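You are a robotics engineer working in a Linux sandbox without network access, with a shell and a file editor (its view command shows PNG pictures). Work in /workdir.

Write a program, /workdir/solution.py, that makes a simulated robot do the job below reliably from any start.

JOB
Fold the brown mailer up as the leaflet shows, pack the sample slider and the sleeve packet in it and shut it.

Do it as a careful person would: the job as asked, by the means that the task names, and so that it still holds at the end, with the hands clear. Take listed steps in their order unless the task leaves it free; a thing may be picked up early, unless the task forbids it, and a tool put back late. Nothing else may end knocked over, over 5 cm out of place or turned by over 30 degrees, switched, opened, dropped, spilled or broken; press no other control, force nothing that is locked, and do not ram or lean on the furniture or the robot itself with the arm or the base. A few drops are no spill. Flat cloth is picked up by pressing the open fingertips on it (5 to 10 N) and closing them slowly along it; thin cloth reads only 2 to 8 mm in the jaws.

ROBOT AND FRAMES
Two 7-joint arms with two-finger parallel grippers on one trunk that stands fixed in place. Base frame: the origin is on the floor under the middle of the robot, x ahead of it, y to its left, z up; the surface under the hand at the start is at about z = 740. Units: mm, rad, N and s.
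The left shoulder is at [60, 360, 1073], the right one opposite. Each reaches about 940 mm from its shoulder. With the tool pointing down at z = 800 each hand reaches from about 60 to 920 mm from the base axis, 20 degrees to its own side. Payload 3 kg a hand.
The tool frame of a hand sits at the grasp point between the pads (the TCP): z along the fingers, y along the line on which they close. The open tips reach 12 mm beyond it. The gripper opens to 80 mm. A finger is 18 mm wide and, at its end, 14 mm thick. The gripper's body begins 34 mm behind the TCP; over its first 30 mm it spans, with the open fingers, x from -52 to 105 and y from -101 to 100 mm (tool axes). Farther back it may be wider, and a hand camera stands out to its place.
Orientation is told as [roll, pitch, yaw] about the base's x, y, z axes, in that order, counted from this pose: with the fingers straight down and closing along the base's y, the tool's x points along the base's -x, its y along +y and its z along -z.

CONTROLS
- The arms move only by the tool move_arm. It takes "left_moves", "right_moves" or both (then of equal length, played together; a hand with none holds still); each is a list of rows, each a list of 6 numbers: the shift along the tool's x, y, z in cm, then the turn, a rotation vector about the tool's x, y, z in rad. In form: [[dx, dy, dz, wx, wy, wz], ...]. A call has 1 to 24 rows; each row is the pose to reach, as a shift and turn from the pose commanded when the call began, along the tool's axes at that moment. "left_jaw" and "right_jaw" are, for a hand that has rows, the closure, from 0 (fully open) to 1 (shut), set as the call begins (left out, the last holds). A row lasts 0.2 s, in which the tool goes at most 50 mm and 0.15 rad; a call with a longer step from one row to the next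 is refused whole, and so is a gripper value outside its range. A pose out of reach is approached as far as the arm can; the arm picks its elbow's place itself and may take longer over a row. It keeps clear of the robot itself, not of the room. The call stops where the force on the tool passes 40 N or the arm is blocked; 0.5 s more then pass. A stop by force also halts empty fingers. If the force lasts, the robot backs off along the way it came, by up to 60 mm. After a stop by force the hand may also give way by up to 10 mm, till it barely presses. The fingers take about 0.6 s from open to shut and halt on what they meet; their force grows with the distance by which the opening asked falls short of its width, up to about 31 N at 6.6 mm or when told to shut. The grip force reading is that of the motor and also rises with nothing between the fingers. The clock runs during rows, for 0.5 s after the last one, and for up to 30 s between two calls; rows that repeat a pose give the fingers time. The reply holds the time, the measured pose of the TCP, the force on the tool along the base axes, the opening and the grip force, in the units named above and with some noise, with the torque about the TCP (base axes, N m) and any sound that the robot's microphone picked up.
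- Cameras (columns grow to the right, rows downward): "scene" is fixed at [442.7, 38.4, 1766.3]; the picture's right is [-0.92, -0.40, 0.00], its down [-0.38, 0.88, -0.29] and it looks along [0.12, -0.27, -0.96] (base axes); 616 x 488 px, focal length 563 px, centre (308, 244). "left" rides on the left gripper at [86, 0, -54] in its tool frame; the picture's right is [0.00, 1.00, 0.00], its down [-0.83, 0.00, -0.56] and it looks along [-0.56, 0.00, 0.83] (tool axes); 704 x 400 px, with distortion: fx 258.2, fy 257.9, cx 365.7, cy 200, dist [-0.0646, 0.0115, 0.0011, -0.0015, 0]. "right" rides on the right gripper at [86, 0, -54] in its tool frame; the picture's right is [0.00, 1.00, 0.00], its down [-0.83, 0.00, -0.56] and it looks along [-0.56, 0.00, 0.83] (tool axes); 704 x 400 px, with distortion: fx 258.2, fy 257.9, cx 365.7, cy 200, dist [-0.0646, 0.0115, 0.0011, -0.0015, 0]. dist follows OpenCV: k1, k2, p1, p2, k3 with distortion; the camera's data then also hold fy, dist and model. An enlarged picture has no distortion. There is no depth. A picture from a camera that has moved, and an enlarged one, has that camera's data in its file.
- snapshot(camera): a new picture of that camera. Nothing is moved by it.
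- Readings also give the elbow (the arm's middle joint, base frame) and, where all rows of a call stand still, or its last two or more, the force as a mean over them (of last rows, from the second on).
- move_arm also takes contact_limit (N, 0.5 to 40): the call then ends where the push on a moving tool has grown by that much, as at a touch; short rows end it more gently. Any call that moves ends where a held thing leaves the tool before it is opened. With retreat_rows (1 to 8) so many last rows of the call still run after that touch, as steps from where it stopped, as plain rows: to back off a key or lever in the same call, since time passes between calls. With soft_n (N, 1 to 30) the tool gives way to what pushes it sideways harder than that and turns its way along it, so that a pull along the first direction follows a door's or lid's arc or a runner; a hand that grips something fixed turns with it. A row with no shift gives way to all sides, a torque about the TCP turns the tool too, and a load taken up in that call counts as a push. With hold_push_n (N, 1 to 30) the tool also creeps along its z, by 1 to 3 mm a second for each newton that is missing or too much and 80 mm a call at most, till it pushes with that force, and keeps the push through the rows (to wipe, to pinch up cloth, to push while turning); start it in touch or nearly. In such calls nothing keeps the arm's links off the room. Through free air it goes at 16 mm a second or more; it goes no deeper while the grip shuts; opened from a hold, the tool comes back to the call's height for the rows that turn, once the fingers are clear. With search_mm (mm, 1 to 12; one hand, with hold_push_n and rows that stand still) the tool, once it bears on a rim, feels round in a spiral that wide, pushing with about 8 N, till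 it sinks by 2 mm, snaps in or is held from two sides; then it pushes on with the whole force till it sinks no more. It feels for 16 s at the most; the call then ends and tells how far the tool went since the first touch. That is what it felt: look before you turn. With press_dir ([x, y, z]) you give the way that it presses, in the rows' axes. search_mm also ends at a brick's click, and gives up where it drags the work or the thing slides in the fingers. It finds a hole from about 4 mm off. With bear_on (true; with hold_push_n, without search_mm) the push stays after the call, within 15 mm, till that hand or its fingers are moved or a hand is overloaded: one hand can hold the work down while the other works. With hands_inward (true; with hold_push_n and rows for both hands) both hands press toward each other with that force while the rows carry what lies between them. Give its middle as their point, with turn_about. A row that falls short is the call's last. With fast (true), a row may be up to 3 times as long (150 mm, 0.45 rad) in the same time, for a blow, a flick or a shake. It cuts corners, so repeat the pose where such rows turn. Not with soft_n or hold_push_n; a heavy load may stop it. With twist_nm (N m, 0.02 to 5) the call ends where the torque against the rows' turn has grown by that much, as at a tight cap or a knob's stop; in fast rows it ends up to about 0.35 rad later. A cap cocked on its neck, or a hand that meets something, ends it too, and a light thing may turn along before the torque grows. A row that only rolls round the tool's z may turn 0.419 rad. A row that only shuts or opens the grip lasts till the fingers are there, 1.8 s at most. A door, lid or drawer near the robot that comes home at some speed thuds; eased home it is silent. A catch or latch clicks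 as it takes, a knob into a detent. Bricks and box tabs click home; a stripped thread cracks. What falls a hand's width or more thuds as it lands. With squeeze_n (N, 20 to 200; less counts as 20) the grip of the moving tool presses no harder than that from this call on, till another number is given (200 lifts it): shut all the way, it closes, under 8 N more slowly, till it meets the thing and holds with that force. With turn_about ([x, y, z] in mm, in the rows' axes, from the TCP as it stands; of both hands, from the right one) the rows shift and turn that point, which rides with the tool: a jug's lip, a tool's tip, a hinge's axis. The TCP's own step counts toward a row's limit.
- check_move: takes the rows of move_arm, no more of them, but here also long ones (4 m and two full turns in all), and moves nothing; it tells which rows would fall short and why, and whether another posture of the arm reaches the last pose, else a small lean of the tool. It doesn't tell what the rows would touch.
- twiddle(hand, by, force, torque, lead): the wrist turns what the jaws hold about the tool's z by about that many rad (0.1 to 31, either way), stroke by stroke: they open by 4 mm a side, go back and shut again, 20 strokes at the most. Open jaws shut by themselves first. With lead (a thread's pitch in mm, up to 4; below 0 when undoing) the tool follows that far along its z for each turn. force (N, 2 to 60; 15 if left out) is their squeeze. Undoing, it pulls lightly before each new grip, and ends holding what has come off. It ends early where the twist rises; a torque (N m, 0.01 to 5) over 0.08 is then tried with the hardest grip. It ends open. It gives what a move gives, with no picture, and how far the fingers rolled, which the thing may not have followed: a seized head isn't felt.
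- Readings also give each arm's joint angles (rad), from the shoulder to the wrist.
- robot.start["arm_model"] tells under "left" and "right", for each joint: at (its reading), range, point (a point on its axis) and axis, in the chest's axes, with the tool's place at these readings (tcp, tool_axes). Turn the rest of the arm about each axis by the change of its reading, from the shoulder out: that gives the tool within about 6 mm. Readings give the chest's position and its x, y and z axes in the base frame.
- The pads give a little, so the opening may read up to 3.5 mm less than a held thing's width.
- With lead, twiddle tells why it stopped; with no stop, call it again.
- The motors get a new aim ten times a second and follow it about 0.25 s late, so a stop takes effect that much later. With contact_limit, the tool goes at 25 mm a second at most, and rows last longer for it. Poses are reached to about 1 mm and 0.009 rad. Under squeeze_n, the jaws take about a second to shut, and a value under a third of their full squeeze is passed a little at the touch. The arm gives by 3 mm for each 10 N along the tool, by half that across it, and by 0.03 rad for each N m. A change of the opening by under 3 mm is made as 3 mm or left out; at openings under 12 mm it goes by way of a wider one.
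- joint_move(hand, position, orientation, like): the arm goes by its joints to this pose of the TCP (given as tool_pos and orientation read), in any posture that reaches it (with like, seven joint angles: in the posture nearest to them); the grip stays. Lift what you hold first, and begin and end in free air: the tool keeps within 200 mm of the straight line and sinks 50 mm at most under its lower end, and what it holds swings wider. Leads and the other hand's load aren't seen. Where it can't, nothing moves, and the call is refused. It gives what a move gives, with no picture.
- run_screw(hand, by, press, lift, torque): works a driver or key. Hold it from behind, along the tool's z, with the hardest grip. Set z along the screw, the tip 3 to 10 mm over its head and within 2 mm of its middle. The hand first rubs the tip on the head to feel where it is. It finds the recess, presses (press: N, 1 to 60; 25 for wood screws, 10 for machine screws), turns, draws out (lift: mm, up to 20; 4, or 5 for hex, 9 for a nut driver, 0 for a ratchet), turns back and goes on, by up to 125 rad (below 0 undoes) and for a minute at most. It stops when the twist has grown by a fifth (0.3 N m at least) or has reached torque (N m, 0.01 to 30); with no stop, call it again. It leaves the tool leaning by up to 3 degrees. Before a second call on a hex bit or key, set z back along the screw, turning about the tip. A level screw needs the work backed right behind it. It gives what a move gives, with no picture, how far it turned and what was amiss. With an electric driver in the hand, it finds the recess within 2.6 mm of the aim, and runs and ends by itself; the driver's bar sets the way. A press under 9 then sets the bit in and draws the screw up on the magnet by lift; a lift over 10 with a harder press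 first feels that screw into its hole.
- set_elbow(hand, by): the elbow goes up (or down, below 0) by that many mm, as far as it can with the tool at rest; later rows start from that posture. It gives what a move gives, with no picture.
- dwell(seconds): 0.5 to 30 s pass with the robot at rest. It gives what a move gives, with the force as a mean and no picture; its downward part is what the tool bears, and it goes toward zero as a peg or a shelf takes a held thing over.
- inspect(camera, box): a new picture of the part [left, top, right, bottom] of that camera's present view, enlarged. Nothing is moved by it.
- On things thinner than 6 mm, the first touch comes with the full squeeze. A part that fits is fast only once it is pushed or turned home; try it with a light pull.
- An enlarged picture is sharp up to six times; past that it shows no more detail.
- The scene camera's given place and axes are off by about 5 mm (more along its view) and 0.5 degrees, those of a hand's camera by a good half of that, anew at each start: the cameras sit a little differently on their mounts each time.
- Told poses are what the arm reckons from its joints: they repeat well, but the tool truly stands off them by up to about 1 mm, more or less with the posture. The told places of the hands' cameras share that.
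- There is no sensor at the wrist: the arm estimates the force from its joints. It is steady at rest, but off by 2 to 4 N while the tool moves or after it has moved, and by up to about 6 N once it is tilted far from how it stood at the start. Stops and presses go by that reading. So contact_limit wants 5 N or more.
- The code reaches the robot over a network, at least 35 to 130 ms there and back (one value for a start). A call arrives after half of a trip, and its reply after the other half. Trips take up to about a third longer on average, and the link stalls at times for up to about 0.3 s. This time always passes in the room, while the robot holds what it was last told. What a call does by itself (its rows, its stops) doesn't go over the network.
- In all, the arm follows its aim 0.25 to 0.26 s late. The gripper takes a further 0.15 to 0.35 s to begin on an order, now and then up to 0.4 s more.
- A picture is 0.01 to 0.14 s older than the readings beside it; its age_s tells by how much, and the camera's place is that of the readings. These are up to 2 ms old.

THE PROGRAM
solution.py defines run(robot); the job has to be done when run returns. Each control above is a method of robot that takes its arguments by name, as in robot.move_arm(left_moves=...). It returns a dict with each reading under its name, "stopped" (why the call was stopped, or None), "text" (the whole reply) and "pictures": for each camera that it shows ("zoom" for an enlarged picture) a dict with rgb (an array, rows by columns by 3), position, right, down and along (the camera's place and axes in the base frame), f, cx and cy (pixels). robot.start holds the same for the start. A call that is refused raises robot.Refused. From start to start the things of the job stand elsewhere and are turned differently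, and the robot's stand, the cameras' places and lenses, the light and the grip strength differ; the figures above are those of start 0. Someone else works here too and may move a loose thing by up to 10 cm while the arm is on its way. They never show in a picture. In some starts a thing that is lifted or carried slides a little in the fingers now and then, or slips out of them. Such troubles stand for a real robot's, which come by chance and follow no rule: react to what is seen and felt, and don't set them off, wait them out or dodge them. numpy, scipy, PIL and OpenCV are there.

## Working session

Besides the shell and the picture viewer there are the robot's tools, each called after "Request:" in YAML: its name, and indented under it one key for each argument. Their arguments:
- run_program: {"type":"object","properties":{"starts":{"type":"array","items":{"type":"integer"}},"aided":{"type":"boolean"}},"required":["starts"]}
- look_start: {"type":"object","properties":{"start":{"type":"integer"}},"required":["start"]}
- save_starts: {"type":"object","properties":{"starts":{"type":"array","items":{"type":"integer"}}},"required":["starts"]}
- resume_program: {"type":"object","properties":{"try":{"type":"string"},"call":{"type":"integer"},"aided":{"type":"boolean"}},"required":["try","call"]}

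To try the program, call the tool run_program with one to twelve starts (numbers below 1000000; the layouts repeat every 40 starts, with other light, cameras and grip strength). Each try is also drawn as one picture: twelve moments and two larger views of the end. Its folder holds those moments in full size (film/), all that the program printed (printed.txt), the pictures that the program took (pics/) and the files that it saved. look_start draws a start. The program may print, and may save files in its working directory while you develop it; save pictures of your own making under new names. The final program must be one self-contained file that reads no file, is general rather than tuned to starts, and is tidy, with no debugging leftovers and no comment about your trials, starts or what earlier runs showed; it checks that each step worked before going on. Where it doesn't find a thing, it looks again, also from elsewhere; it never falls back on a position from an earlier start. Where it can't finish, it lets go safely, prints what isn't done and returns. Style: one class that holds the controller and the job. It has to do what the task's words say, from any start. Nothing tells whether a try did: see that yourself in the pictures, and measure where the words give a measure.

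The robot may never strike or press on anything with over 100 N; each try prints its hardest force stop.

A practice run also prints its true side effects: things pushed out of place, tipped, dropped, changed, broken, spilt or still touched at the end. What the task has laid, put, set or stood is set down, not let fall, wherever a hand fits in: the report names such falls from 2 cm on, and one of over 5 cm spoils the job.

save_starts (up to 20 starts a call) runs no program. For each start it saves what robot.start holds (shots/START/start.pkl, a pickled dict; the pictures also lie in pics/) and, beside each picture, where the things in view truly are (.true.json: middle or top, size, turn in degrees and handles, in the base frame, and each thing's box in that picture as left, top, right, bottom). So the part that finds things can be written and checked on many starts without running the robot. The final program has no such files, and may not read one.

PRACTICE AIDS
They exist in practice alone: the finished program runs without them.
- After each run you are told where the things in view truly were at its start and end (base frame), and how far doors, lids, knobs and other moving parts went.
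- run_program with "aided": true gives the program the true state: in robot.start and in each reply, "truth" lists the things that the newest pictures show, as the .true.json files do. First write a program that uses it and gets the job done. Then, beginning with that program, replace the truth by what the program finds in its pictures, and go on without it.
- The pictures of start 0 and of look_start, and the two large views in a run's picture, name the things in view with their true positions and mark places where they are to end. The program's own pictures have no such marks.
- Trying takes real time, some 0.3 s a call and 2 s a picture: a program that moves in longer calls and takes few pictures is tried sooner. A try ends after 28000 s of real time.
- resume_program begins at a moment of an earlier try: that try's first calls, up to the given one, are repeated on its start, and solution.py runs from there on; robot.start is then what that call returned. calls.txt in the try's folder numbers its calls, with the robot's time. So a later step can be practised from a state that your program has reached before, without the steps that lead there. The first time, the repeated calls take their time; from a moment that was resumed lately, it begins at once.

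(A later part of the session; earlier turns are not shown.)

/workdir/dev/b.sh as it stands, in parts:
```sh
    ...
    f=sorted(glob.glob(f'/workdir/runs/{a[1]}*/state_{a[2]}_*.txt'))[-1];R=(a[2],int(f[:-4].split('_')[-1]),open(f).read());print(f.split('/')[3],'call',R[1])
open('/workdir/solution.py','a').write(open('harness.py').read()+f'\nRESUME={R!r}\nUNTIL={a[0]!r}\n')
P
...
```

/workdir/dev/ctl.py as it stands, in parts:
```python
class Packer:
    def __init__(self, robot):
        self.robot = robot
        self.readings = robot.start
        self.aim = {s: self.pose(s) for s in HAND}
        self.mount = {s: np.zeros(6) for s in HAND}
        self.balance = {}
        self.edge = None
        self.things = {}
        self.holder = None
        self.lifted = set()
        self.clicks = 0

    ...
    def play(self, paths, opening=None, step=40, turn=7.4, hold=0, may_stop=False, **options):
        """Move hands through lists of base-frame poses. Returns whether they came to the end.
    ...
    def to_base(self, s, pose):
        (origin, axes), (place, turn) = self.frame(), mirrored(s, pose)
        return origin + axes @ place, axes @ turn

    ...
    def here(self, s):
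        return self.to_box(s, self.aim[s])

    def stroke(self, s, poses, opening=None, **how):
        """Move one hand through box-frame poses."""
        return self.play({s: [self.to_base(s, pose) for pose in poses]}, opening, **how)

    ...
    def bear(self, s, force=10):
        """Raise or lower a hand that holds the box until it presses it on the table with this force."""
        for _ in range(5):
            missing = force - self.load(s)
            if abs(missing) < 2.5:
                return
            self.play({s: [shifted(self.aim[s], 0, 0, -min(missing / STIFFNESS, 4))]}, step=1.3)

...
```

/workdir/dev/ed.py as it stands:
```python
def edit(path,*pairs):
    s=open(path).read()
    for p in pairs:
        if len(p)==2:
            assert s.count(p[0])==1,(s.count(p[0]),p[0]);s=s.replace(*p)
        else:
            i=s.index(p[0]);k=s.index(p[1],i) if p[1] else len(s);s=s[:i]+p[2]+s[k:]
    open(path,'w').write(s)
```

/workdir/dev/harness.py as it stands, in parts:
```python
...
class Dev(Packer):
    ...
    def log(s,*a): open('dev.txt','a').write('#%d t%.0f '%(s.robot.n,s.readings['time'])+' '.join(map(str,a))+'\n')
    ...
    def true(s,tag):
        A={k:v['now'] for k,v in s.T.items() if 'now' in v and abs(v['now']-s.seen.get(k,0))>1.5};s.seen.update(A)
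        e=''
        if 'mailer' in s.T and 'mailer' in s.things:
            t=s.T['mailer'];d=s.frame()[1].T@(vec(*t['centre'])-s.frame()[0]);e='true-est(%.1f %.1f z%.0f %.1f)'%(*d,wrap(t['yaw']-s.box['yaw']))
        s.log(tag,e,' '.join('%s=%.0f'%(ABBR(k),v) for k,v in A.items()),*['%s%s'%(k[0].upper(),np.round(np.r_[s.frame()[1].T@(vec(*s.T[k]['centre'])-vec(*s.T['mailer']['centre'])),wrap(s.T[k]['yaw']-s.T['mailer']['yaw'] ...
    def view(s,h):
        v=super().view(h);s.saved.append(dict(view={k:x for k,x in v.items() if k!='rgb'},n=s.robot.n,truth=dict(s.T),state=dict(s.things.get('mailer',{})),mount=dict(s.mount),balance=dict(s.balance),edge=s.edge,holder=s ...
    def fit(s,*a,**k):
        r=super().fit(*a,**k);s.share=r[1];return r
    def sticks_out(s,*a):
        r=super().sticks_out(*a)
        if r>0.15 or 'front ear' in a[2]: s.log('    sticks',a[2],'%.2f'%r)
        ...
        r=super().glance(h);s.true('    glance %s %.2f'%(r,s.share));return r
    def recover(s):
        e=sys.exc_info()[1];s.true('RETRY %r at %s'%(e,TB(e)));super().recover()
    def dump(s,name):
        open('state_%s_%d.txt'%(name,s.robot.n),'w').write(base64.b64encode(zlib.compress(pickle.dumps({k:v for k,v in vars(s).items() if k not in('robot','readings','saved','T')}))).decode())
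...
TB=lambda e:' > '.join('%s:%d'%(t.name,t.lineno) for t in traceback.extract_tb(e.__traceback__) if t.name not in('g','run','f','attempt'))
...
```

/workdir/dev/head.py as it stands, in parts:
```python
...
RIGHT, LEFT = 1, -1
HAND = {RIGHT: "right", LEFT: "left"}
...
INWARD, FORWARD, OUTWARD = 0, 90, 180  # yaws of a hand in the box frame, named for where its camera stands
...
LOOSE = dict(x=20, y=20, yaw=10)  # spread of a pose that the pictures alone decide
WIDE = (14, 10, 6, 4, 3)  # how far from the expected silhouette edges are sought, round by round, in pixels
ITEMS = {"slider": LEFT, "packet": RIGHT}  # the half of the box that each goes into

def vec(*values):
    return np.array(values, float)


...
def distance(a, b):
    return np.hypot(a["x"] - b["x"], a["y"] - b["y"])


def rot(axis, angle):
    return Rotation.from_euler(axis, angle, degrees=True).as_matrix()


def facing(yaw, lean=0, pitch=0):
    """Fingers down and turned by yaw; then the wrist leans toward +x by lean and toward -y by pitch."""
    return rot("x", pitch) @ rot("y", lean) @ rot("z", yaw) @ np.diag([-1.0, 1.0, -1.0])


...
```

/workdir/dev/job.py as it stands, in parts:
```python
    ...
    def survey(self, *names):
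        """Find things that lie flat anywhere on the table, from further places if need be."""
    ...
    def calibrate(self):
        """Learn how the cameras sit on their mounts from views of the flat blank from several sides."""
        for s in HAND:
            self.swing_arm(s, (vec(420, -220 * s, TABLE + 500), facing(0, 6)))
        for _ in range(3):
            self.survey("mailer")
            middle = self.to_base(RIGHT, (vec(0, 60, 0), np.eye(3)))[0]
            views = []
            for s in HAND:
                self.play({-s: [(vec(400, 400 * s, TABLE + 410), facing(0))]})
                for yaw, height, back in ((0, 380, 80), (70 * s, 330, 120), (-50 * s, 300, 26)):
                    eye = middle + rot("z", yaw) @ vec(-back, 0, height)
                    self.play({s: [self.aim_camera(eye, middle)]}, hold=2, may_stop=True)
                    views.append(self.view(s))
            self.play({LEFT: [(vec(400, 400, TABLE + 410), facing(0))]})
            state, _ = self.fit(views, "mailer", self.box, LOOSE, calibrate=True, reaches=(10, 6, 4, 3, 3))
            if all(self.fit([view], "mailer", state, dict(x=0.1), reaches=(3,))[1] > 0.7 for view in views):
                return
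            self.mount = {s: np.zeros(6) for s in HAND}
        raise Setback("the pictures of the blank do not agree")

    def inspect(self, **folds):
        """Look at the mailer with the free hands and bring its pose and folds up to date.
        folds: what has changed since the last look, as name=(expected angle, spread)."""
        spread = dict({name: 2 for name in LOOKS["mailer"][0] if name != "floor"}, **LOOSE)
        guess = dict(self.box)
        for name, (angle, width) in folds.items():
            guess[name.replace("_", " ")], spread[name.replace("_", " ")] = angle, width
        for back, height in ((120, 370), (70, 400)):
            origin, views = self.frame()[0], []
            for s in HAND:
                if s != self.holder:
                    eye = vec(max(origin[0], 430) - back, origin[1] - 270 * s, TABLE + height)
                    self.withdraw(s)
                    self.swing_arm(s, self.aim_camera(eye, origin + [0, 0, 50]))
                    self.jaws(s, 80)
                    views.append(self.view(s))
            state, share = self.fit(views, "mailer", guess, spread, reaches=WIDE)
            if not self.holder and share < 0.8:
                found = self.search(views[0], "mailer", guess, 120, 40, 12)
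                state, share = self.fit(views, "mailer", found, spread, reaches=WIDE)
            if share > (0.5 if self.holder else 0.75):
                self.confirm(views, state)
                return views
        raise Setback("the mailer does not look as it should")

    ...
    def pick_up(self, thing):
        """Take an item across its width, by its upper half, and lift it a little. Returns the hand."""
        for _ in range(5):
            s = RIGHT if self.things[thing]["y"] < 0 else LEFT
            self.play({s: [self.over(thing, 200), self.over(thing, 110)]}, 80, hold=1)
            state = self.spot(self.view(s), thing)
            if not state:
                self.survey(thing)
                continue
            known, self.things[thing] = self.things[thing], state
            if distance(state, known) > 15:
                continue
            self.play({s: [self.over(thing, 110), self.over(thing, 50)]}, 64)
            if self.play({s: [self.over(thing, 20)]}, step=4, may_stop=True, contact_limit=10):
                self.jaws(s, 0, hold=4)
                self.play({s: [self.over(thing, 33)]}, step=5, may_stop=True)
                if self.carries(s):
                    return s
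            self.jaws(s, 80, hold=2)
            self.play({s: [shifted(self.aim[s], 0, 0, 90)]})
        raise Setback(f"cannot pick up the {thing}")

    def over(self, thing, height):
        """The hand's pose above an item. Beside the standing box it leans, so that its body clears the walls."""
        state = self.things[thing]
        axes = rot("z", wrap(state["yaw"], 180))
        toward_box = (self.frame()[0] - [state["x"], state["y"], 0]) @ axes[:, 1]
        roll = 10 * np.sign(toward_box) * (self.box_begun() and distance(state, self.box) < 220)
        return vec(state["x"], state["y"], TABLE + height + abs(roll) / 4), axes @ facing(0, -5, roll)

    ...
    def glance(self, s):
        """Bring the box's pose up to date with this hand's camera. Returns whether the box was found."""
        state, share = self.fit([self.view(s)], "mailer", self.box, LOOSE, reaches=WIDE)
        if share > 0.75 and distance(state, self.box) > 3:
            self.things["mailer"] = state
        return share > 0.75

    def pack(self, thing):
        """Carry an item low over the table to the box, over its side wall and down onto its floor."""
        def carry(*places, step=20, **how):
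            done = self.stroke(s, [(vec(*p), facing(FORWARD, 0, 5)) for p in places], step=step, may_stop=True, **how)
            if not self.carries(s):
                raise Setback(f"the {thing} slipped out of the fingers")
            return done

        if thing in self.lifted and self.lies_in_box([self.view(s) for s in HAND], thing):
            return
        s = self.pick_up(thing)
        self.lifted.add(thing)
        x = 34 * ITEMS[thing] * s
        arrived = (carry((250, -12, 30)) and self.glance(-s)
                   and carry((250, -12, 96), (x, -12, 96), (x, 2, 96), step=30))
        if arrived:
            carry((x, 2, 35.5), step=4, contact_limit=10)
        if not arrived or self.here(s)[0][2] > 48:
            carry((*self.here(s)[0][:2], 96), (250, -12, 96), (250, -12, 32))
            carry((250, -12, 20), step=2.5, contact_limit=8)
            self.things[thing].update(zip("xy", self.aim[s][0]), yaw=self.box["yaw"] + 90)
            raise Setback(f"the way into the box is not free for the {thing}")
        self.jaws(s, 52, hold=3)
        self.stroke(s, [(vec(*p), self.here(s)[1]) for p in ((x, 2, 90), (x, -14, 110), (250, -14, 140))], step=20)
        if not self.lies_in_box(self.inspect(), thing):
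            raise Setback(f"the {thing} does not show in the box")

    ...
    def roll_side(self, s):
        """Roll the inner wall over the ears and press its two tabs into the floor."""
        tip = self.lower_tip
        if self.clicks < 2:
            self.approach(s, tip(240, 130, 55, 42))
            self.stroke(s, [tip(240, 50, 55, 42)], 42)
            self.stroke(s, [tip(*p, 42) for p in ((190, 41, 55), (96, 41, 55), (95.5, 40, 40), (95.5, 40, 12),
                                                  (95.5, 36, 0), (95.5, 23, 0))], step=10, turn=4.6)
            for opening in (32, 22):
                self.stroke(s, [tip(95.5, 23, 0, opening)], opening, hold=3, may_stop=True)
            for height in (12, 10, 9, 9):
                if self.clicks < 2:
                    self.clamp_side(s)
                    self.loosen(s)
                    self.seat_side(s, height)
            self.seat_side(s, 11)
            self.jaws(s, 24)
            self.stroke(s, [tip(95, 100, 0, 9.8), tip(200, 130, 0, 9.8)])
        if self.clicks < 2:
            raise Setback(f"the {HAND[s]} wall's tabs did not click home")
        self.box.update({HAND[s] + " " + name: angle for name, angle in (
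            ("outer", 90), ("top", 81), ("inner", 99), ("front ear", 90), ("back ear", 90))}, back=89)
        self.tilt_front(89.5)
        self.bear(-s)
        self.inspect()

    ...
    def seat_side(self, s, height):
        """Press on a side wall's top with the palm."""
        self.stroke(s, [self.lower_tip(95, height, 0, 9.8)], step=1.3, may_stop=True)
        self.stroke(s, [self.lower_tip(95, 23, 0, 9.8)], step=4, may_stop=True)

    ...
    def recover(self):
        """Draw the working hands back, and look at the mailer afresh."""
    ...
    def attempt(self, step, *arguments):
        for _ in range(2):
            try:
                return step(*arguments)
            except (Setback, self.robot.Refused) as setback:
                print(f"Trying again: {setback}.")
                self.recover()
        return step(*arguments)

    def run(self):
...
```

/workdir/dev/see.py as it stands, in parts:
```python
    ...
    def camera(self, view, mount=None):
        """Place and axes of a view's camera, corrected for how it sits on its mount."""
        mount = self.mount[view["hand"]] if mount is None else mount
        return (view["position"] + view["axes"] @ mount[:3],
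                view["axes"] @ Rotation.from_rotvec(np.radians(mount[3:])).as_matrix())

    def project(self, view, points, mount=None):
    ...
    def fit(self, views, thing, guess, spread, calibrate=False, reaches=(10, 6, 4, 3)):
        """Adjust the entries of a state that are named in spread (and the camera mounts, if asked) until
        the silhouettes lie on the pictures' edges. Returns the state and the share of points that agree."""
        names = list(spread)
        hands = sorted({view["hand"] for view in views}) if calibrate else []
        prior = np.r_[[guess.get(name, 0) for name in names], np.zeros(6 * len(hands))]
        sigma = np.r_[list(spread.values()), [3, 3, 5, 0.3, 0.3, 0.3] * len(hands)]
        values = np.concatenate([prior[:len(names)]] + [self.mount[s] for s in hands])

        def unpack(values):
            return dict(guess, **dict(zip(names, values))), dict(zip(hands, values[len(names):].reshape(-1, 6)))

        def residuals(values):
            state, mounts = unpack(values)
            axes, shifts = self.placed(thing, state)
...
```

```bash
cd /workdir/dev; python - <<'P'
from ed import edit
edit('ctl.py',('self.mount = {s: np.zeros(6) for s in HAND}','self.mount = {s: np.zeros_like(MOUNT) for s in HAND}'))
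edit('head.py',('WIDE = (','''MOUNT = np.array([3, 3, 5, 0.3, 0.3, 0.3, 0.2, 0.2])  # spread of a camera's shift and turn, and of its arm's tilt
WIDE = ('''))
edit('see.py',
('''        """Place and axes of a view's camera, corrected for how it sits on its mount."""''','''        """Place and axes of a view's camera, corrected for how it sits on its mount and how its arm tilts."""'''),
('''        return (view["position"] + view["axes"] @ mount[:3],
                view["axes"] @ Rotation.from_rotvec(np.radians(mount[3:])).as_matrix())
''','''        return (view["position"] + view["axes"] @ mount[:3],
                rot("xy", mount[6:]) @ view["axes"] @ rot("xyz", mount[3:6]))
'''),
('np.zeros(6 * len(hands))','np.zeros(len(MOUNT) * len(hands))'),
('[3, 3, 5, 0.3, 0.3, 0.3] * len(hands)','np.tile(MOUNT, len(hands))'),
('''            return dict(guess, **dict(zip(names, values))), dict(zip(hands, values[len(names):].reshape(-1, 6)))
''','''            mounts = values[len(names):].reshape(-1, len(MOUNT))
            return dict(guess, **dict(zip(names, values))), dict(zip(hands, mounts))
'''))
edit('job.py',
('''            self.survey("mailer")
            middle = self.to_base(RIGHT, (vec(0, 60, 0), np.eye(3)))[0]
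            views = []
''','''            views = self.survey("mailer")
            middle = self.to_base(RIGHT, (vec(0, 60, 0), np.eye(3)))[0]
'''),
('self.mount = {s: np.zeros(6) for s in HAND}','self.mount = {s: np.zeros_like(MOUNT) for s in HAND}'),
('(0.5 if self.holder else 0.75)','(0.4 if self.holder else 0.75)'),
('self.seat_side(s, 11)','self.seat_side(s, 8)'),
('("top", 81), ("inner", 99)','("top", 86), ("inner", 94)'),
('''        for _ in range(5):
            s = RIGHT if self.things[thing]["y"] < 0 else LEFT
''','''        for _ in range(6):
            s = RIGHT if self.things[thing]["y"] < 0 else LEFT
'''),
('''            if self.play({s: [self.over(thing, 20)]}, step=4, may_stop=True, contact_limit=10):
''','''            closer, share = self.fit([self.view(s)], thing, state, LOOSE)
            if share < 0.5 or distance(closer, state) > 5:
                continue
            if self.play({s: [self.over(thing, 20)]}, step=4, may_stop=True, contact_limit=10):
'''),
('''        x = 34 * ITEMS[thing] * s
        arrived = (carry((250, -12, 30)) and self.glance(-s)
''','''        x, ((aside, behind, _), axes) = 34 * ITEMS[thing] * s, self.here(s)
        arrived = (carry((max(aside, 290), behind, 32), axes=axes)
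                   and carry((290, min(behind, 20), 30), (250, -12, 30)) and self.glance(-s)
'''),
('''        def carry(*places, step=20, **how):
            done = self.stroke(s, [(vec(*p), facing(FORWARD, 0, 5)) for p in places], step=step, may_stop=True, **how)
''','''        def carry(*places, axes=facing(FORWARD, 0, 5), step=20, **how):
            done = self.stroke(s, [(vec(*p), axes) for p in places], step=step, may_stop=True, **how)
'''),
('''        """Carry an item low over the table to the box, over its side wall and down onto its floor."""''','''        """Carry an item low over the table, wide of the lid's wing, then over a side wall and down to the floor."""'''),
('''        for _ in range(2):
            try:
                return step(*arguments)
            except (Setback, self.robot.Refused) as setback:
                print(f"Trying again: {setback}.")
                self.recover()
        return step(*arguments)
''','''        for tries_left in reversed(range(TRIES)):
            try:
                if tries_left < TRIES - 1:
                    self.recover()
                return step(*arguments)
            except (Setback, self.robot.Refused) as setback:
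                if not tries_left:
                    raise
                print(f"Trying again: {setback}.")
'''))
edit('head.py',('ITEMS = {','TRIES = 5  # for each step\nITEMS = {'))
edit('harness.py',('''    def recover(s):
        e=sys.exc_info()[1];s.true('RETRY %r at %s'%(e,TB(e)));super().recover()
''','''    def attempt(s,step,*a):
        def g(*a):
            try: return step(*a)
            except Exception as e: s.true('RETRY %r at %s'%(e,TB(e)));raise
        return super().attempt(g,*a)
'''),
("r=super().fit(*a,**k);s.share=r[1];return r","r=super().fit(*a,**k);s.share=r[1]\n        if sys._getframe(1).f_code.co_name=='pick_up': s.log('    closer %.2f %.1f'%(r[1],distance(r[0],a[2])))\n        return r"))
P
cd /workdir; dev/b.sh; python - <<'P'
import timeit,numpy as np
from scipy.spatial.transform import Rotation as R
m=np.zeros(8)
print(timeit.timeit(lambda:R.from_euler('xyz',m[3:6],degrees=True).as_matrix(),number=1000),timeit.timeit(lambda:R.from_rotvec(np.radians(m[3:6])).as_matrix(),number=1000))
P
ls /tmp/leaf.png
```

```text
0.0202590209992195 0.009234529999957886
/tmp/leaf.png
```

View /tmp/leaf.png

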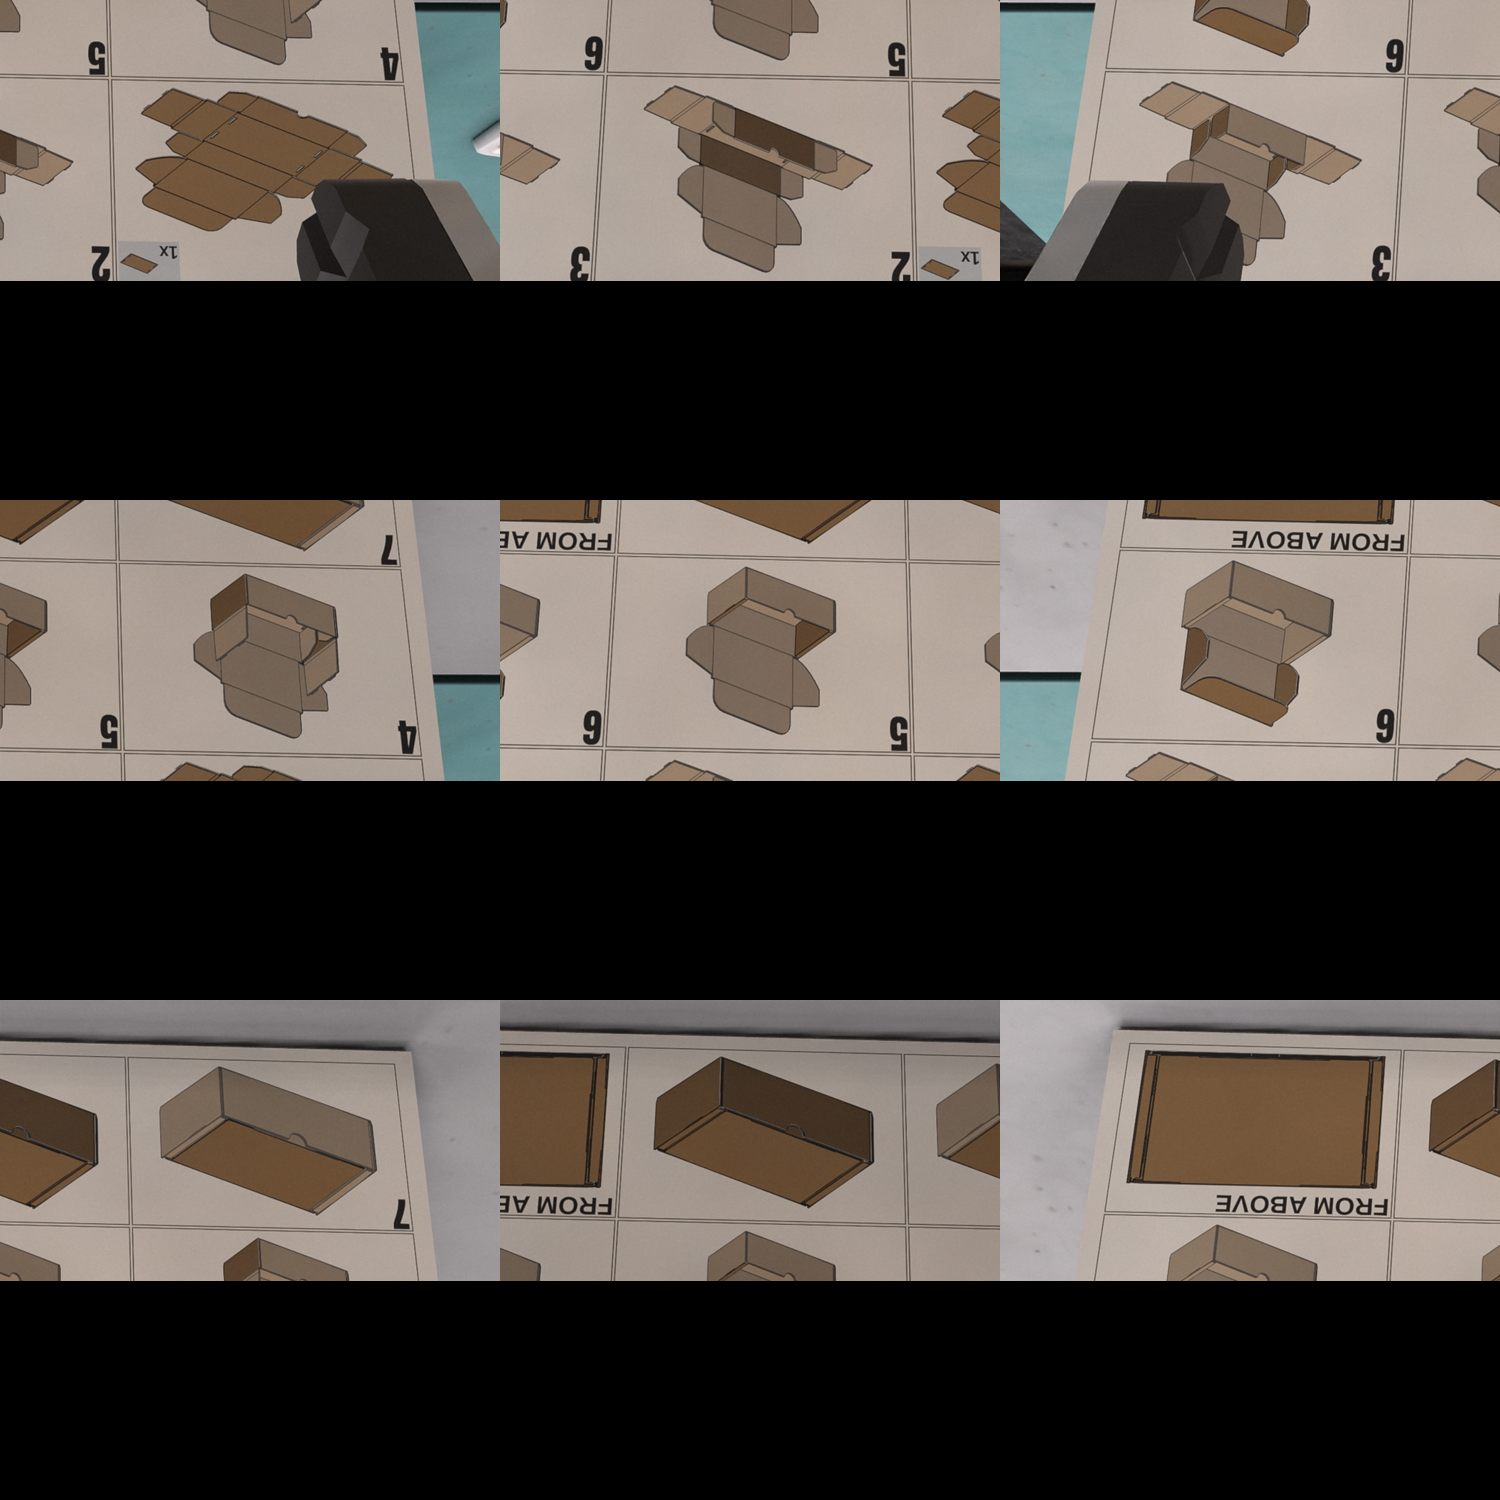

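```bash
cd /workdir && ls dev && wc -l dev/head.py dev/ctl.py dev/see.py dev/job.py solution.py && cat dev/b.sh && cat dev/sum.sh
```

```text
arm.py
b.sh
bak1
clr.py
ctl.py
d.sh
e1.py
e10.py
e11.py
e12.py
e13.py
e14.py
e15.py
e16.py
e17.py
e18.py
e19.py
e2.py
e3.py
e4.py
e5.py
e6.py
e7.py
e8.py
e9.py
ed.py
harness.py
head.py
job.py
last.sh
lg.py
lib.py
links.py
mk.sh
rect.py
rep.py
rl.py
rl2.py
rl3.py
rl4.py
rows.py
see.py
st.py
stt.py
sum.sh
t.sh
t1.py
t10.py
t11.py
t12.py
t2.py
t3.py
t4.py
t5.py
t6.py
t7.py
t8.py
t9.py
tchk.py
tplan.py
tres.py
tsee.py
x.sh
x1.py
   138 dev/head.py
   166 dev/ctl.py
   230 dev/see.py
   697 dev/job.py
  1306 solution.py
  2537 total
#!/bin/bash
# b.sh final | b.sh [UNTIL] [run_dir step]
cd /workdir/dev
cat head.py ctl.py see.py job.py > ../solution.py
[ "$1" = final ] && exit
python - "$@" <<'P'
import sys,glob
a=sys.argv[1:]+['']*3;R=None
if a[1]:
    f=sorted(glob.glob(f'/workdir/runs/{a[1]}*/state_{a[2]}_*.txt'))[-1];R=(a[2],int(f[:-4].split('_')[-1]),open(f).read());print(f.split('/')[3],'call',R[1])
open('/workdir/solution.py','a').write(open('harness.py').read()+f'\nRESUME={R!r}\nUNTIL={a[0]!r}\n')
P
python -c "exec(open('/workdir/solution.py').read())"
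#!/bin/bash
cd /workdir/runs; for d in ${1}*; do echo "${d#*_}: $(grep -h "RETRY\|FAILED\|OK grip\|glance False\|stopped\|short\|sticks.* 0\.[2-9]" $d/dev.txt | grep -v "left the tool\|changed by as much" | cut -c1-${2:-170} | tr '\n' '|') clicks@$(grep -h click $d/dev.txt | cut -d' ' -f1 | tr '\n' ' ') $(grep -h "^#[0-9]* t[0-9]* shut" $d/dev.txt | sed 's/.*) //')"; done
```

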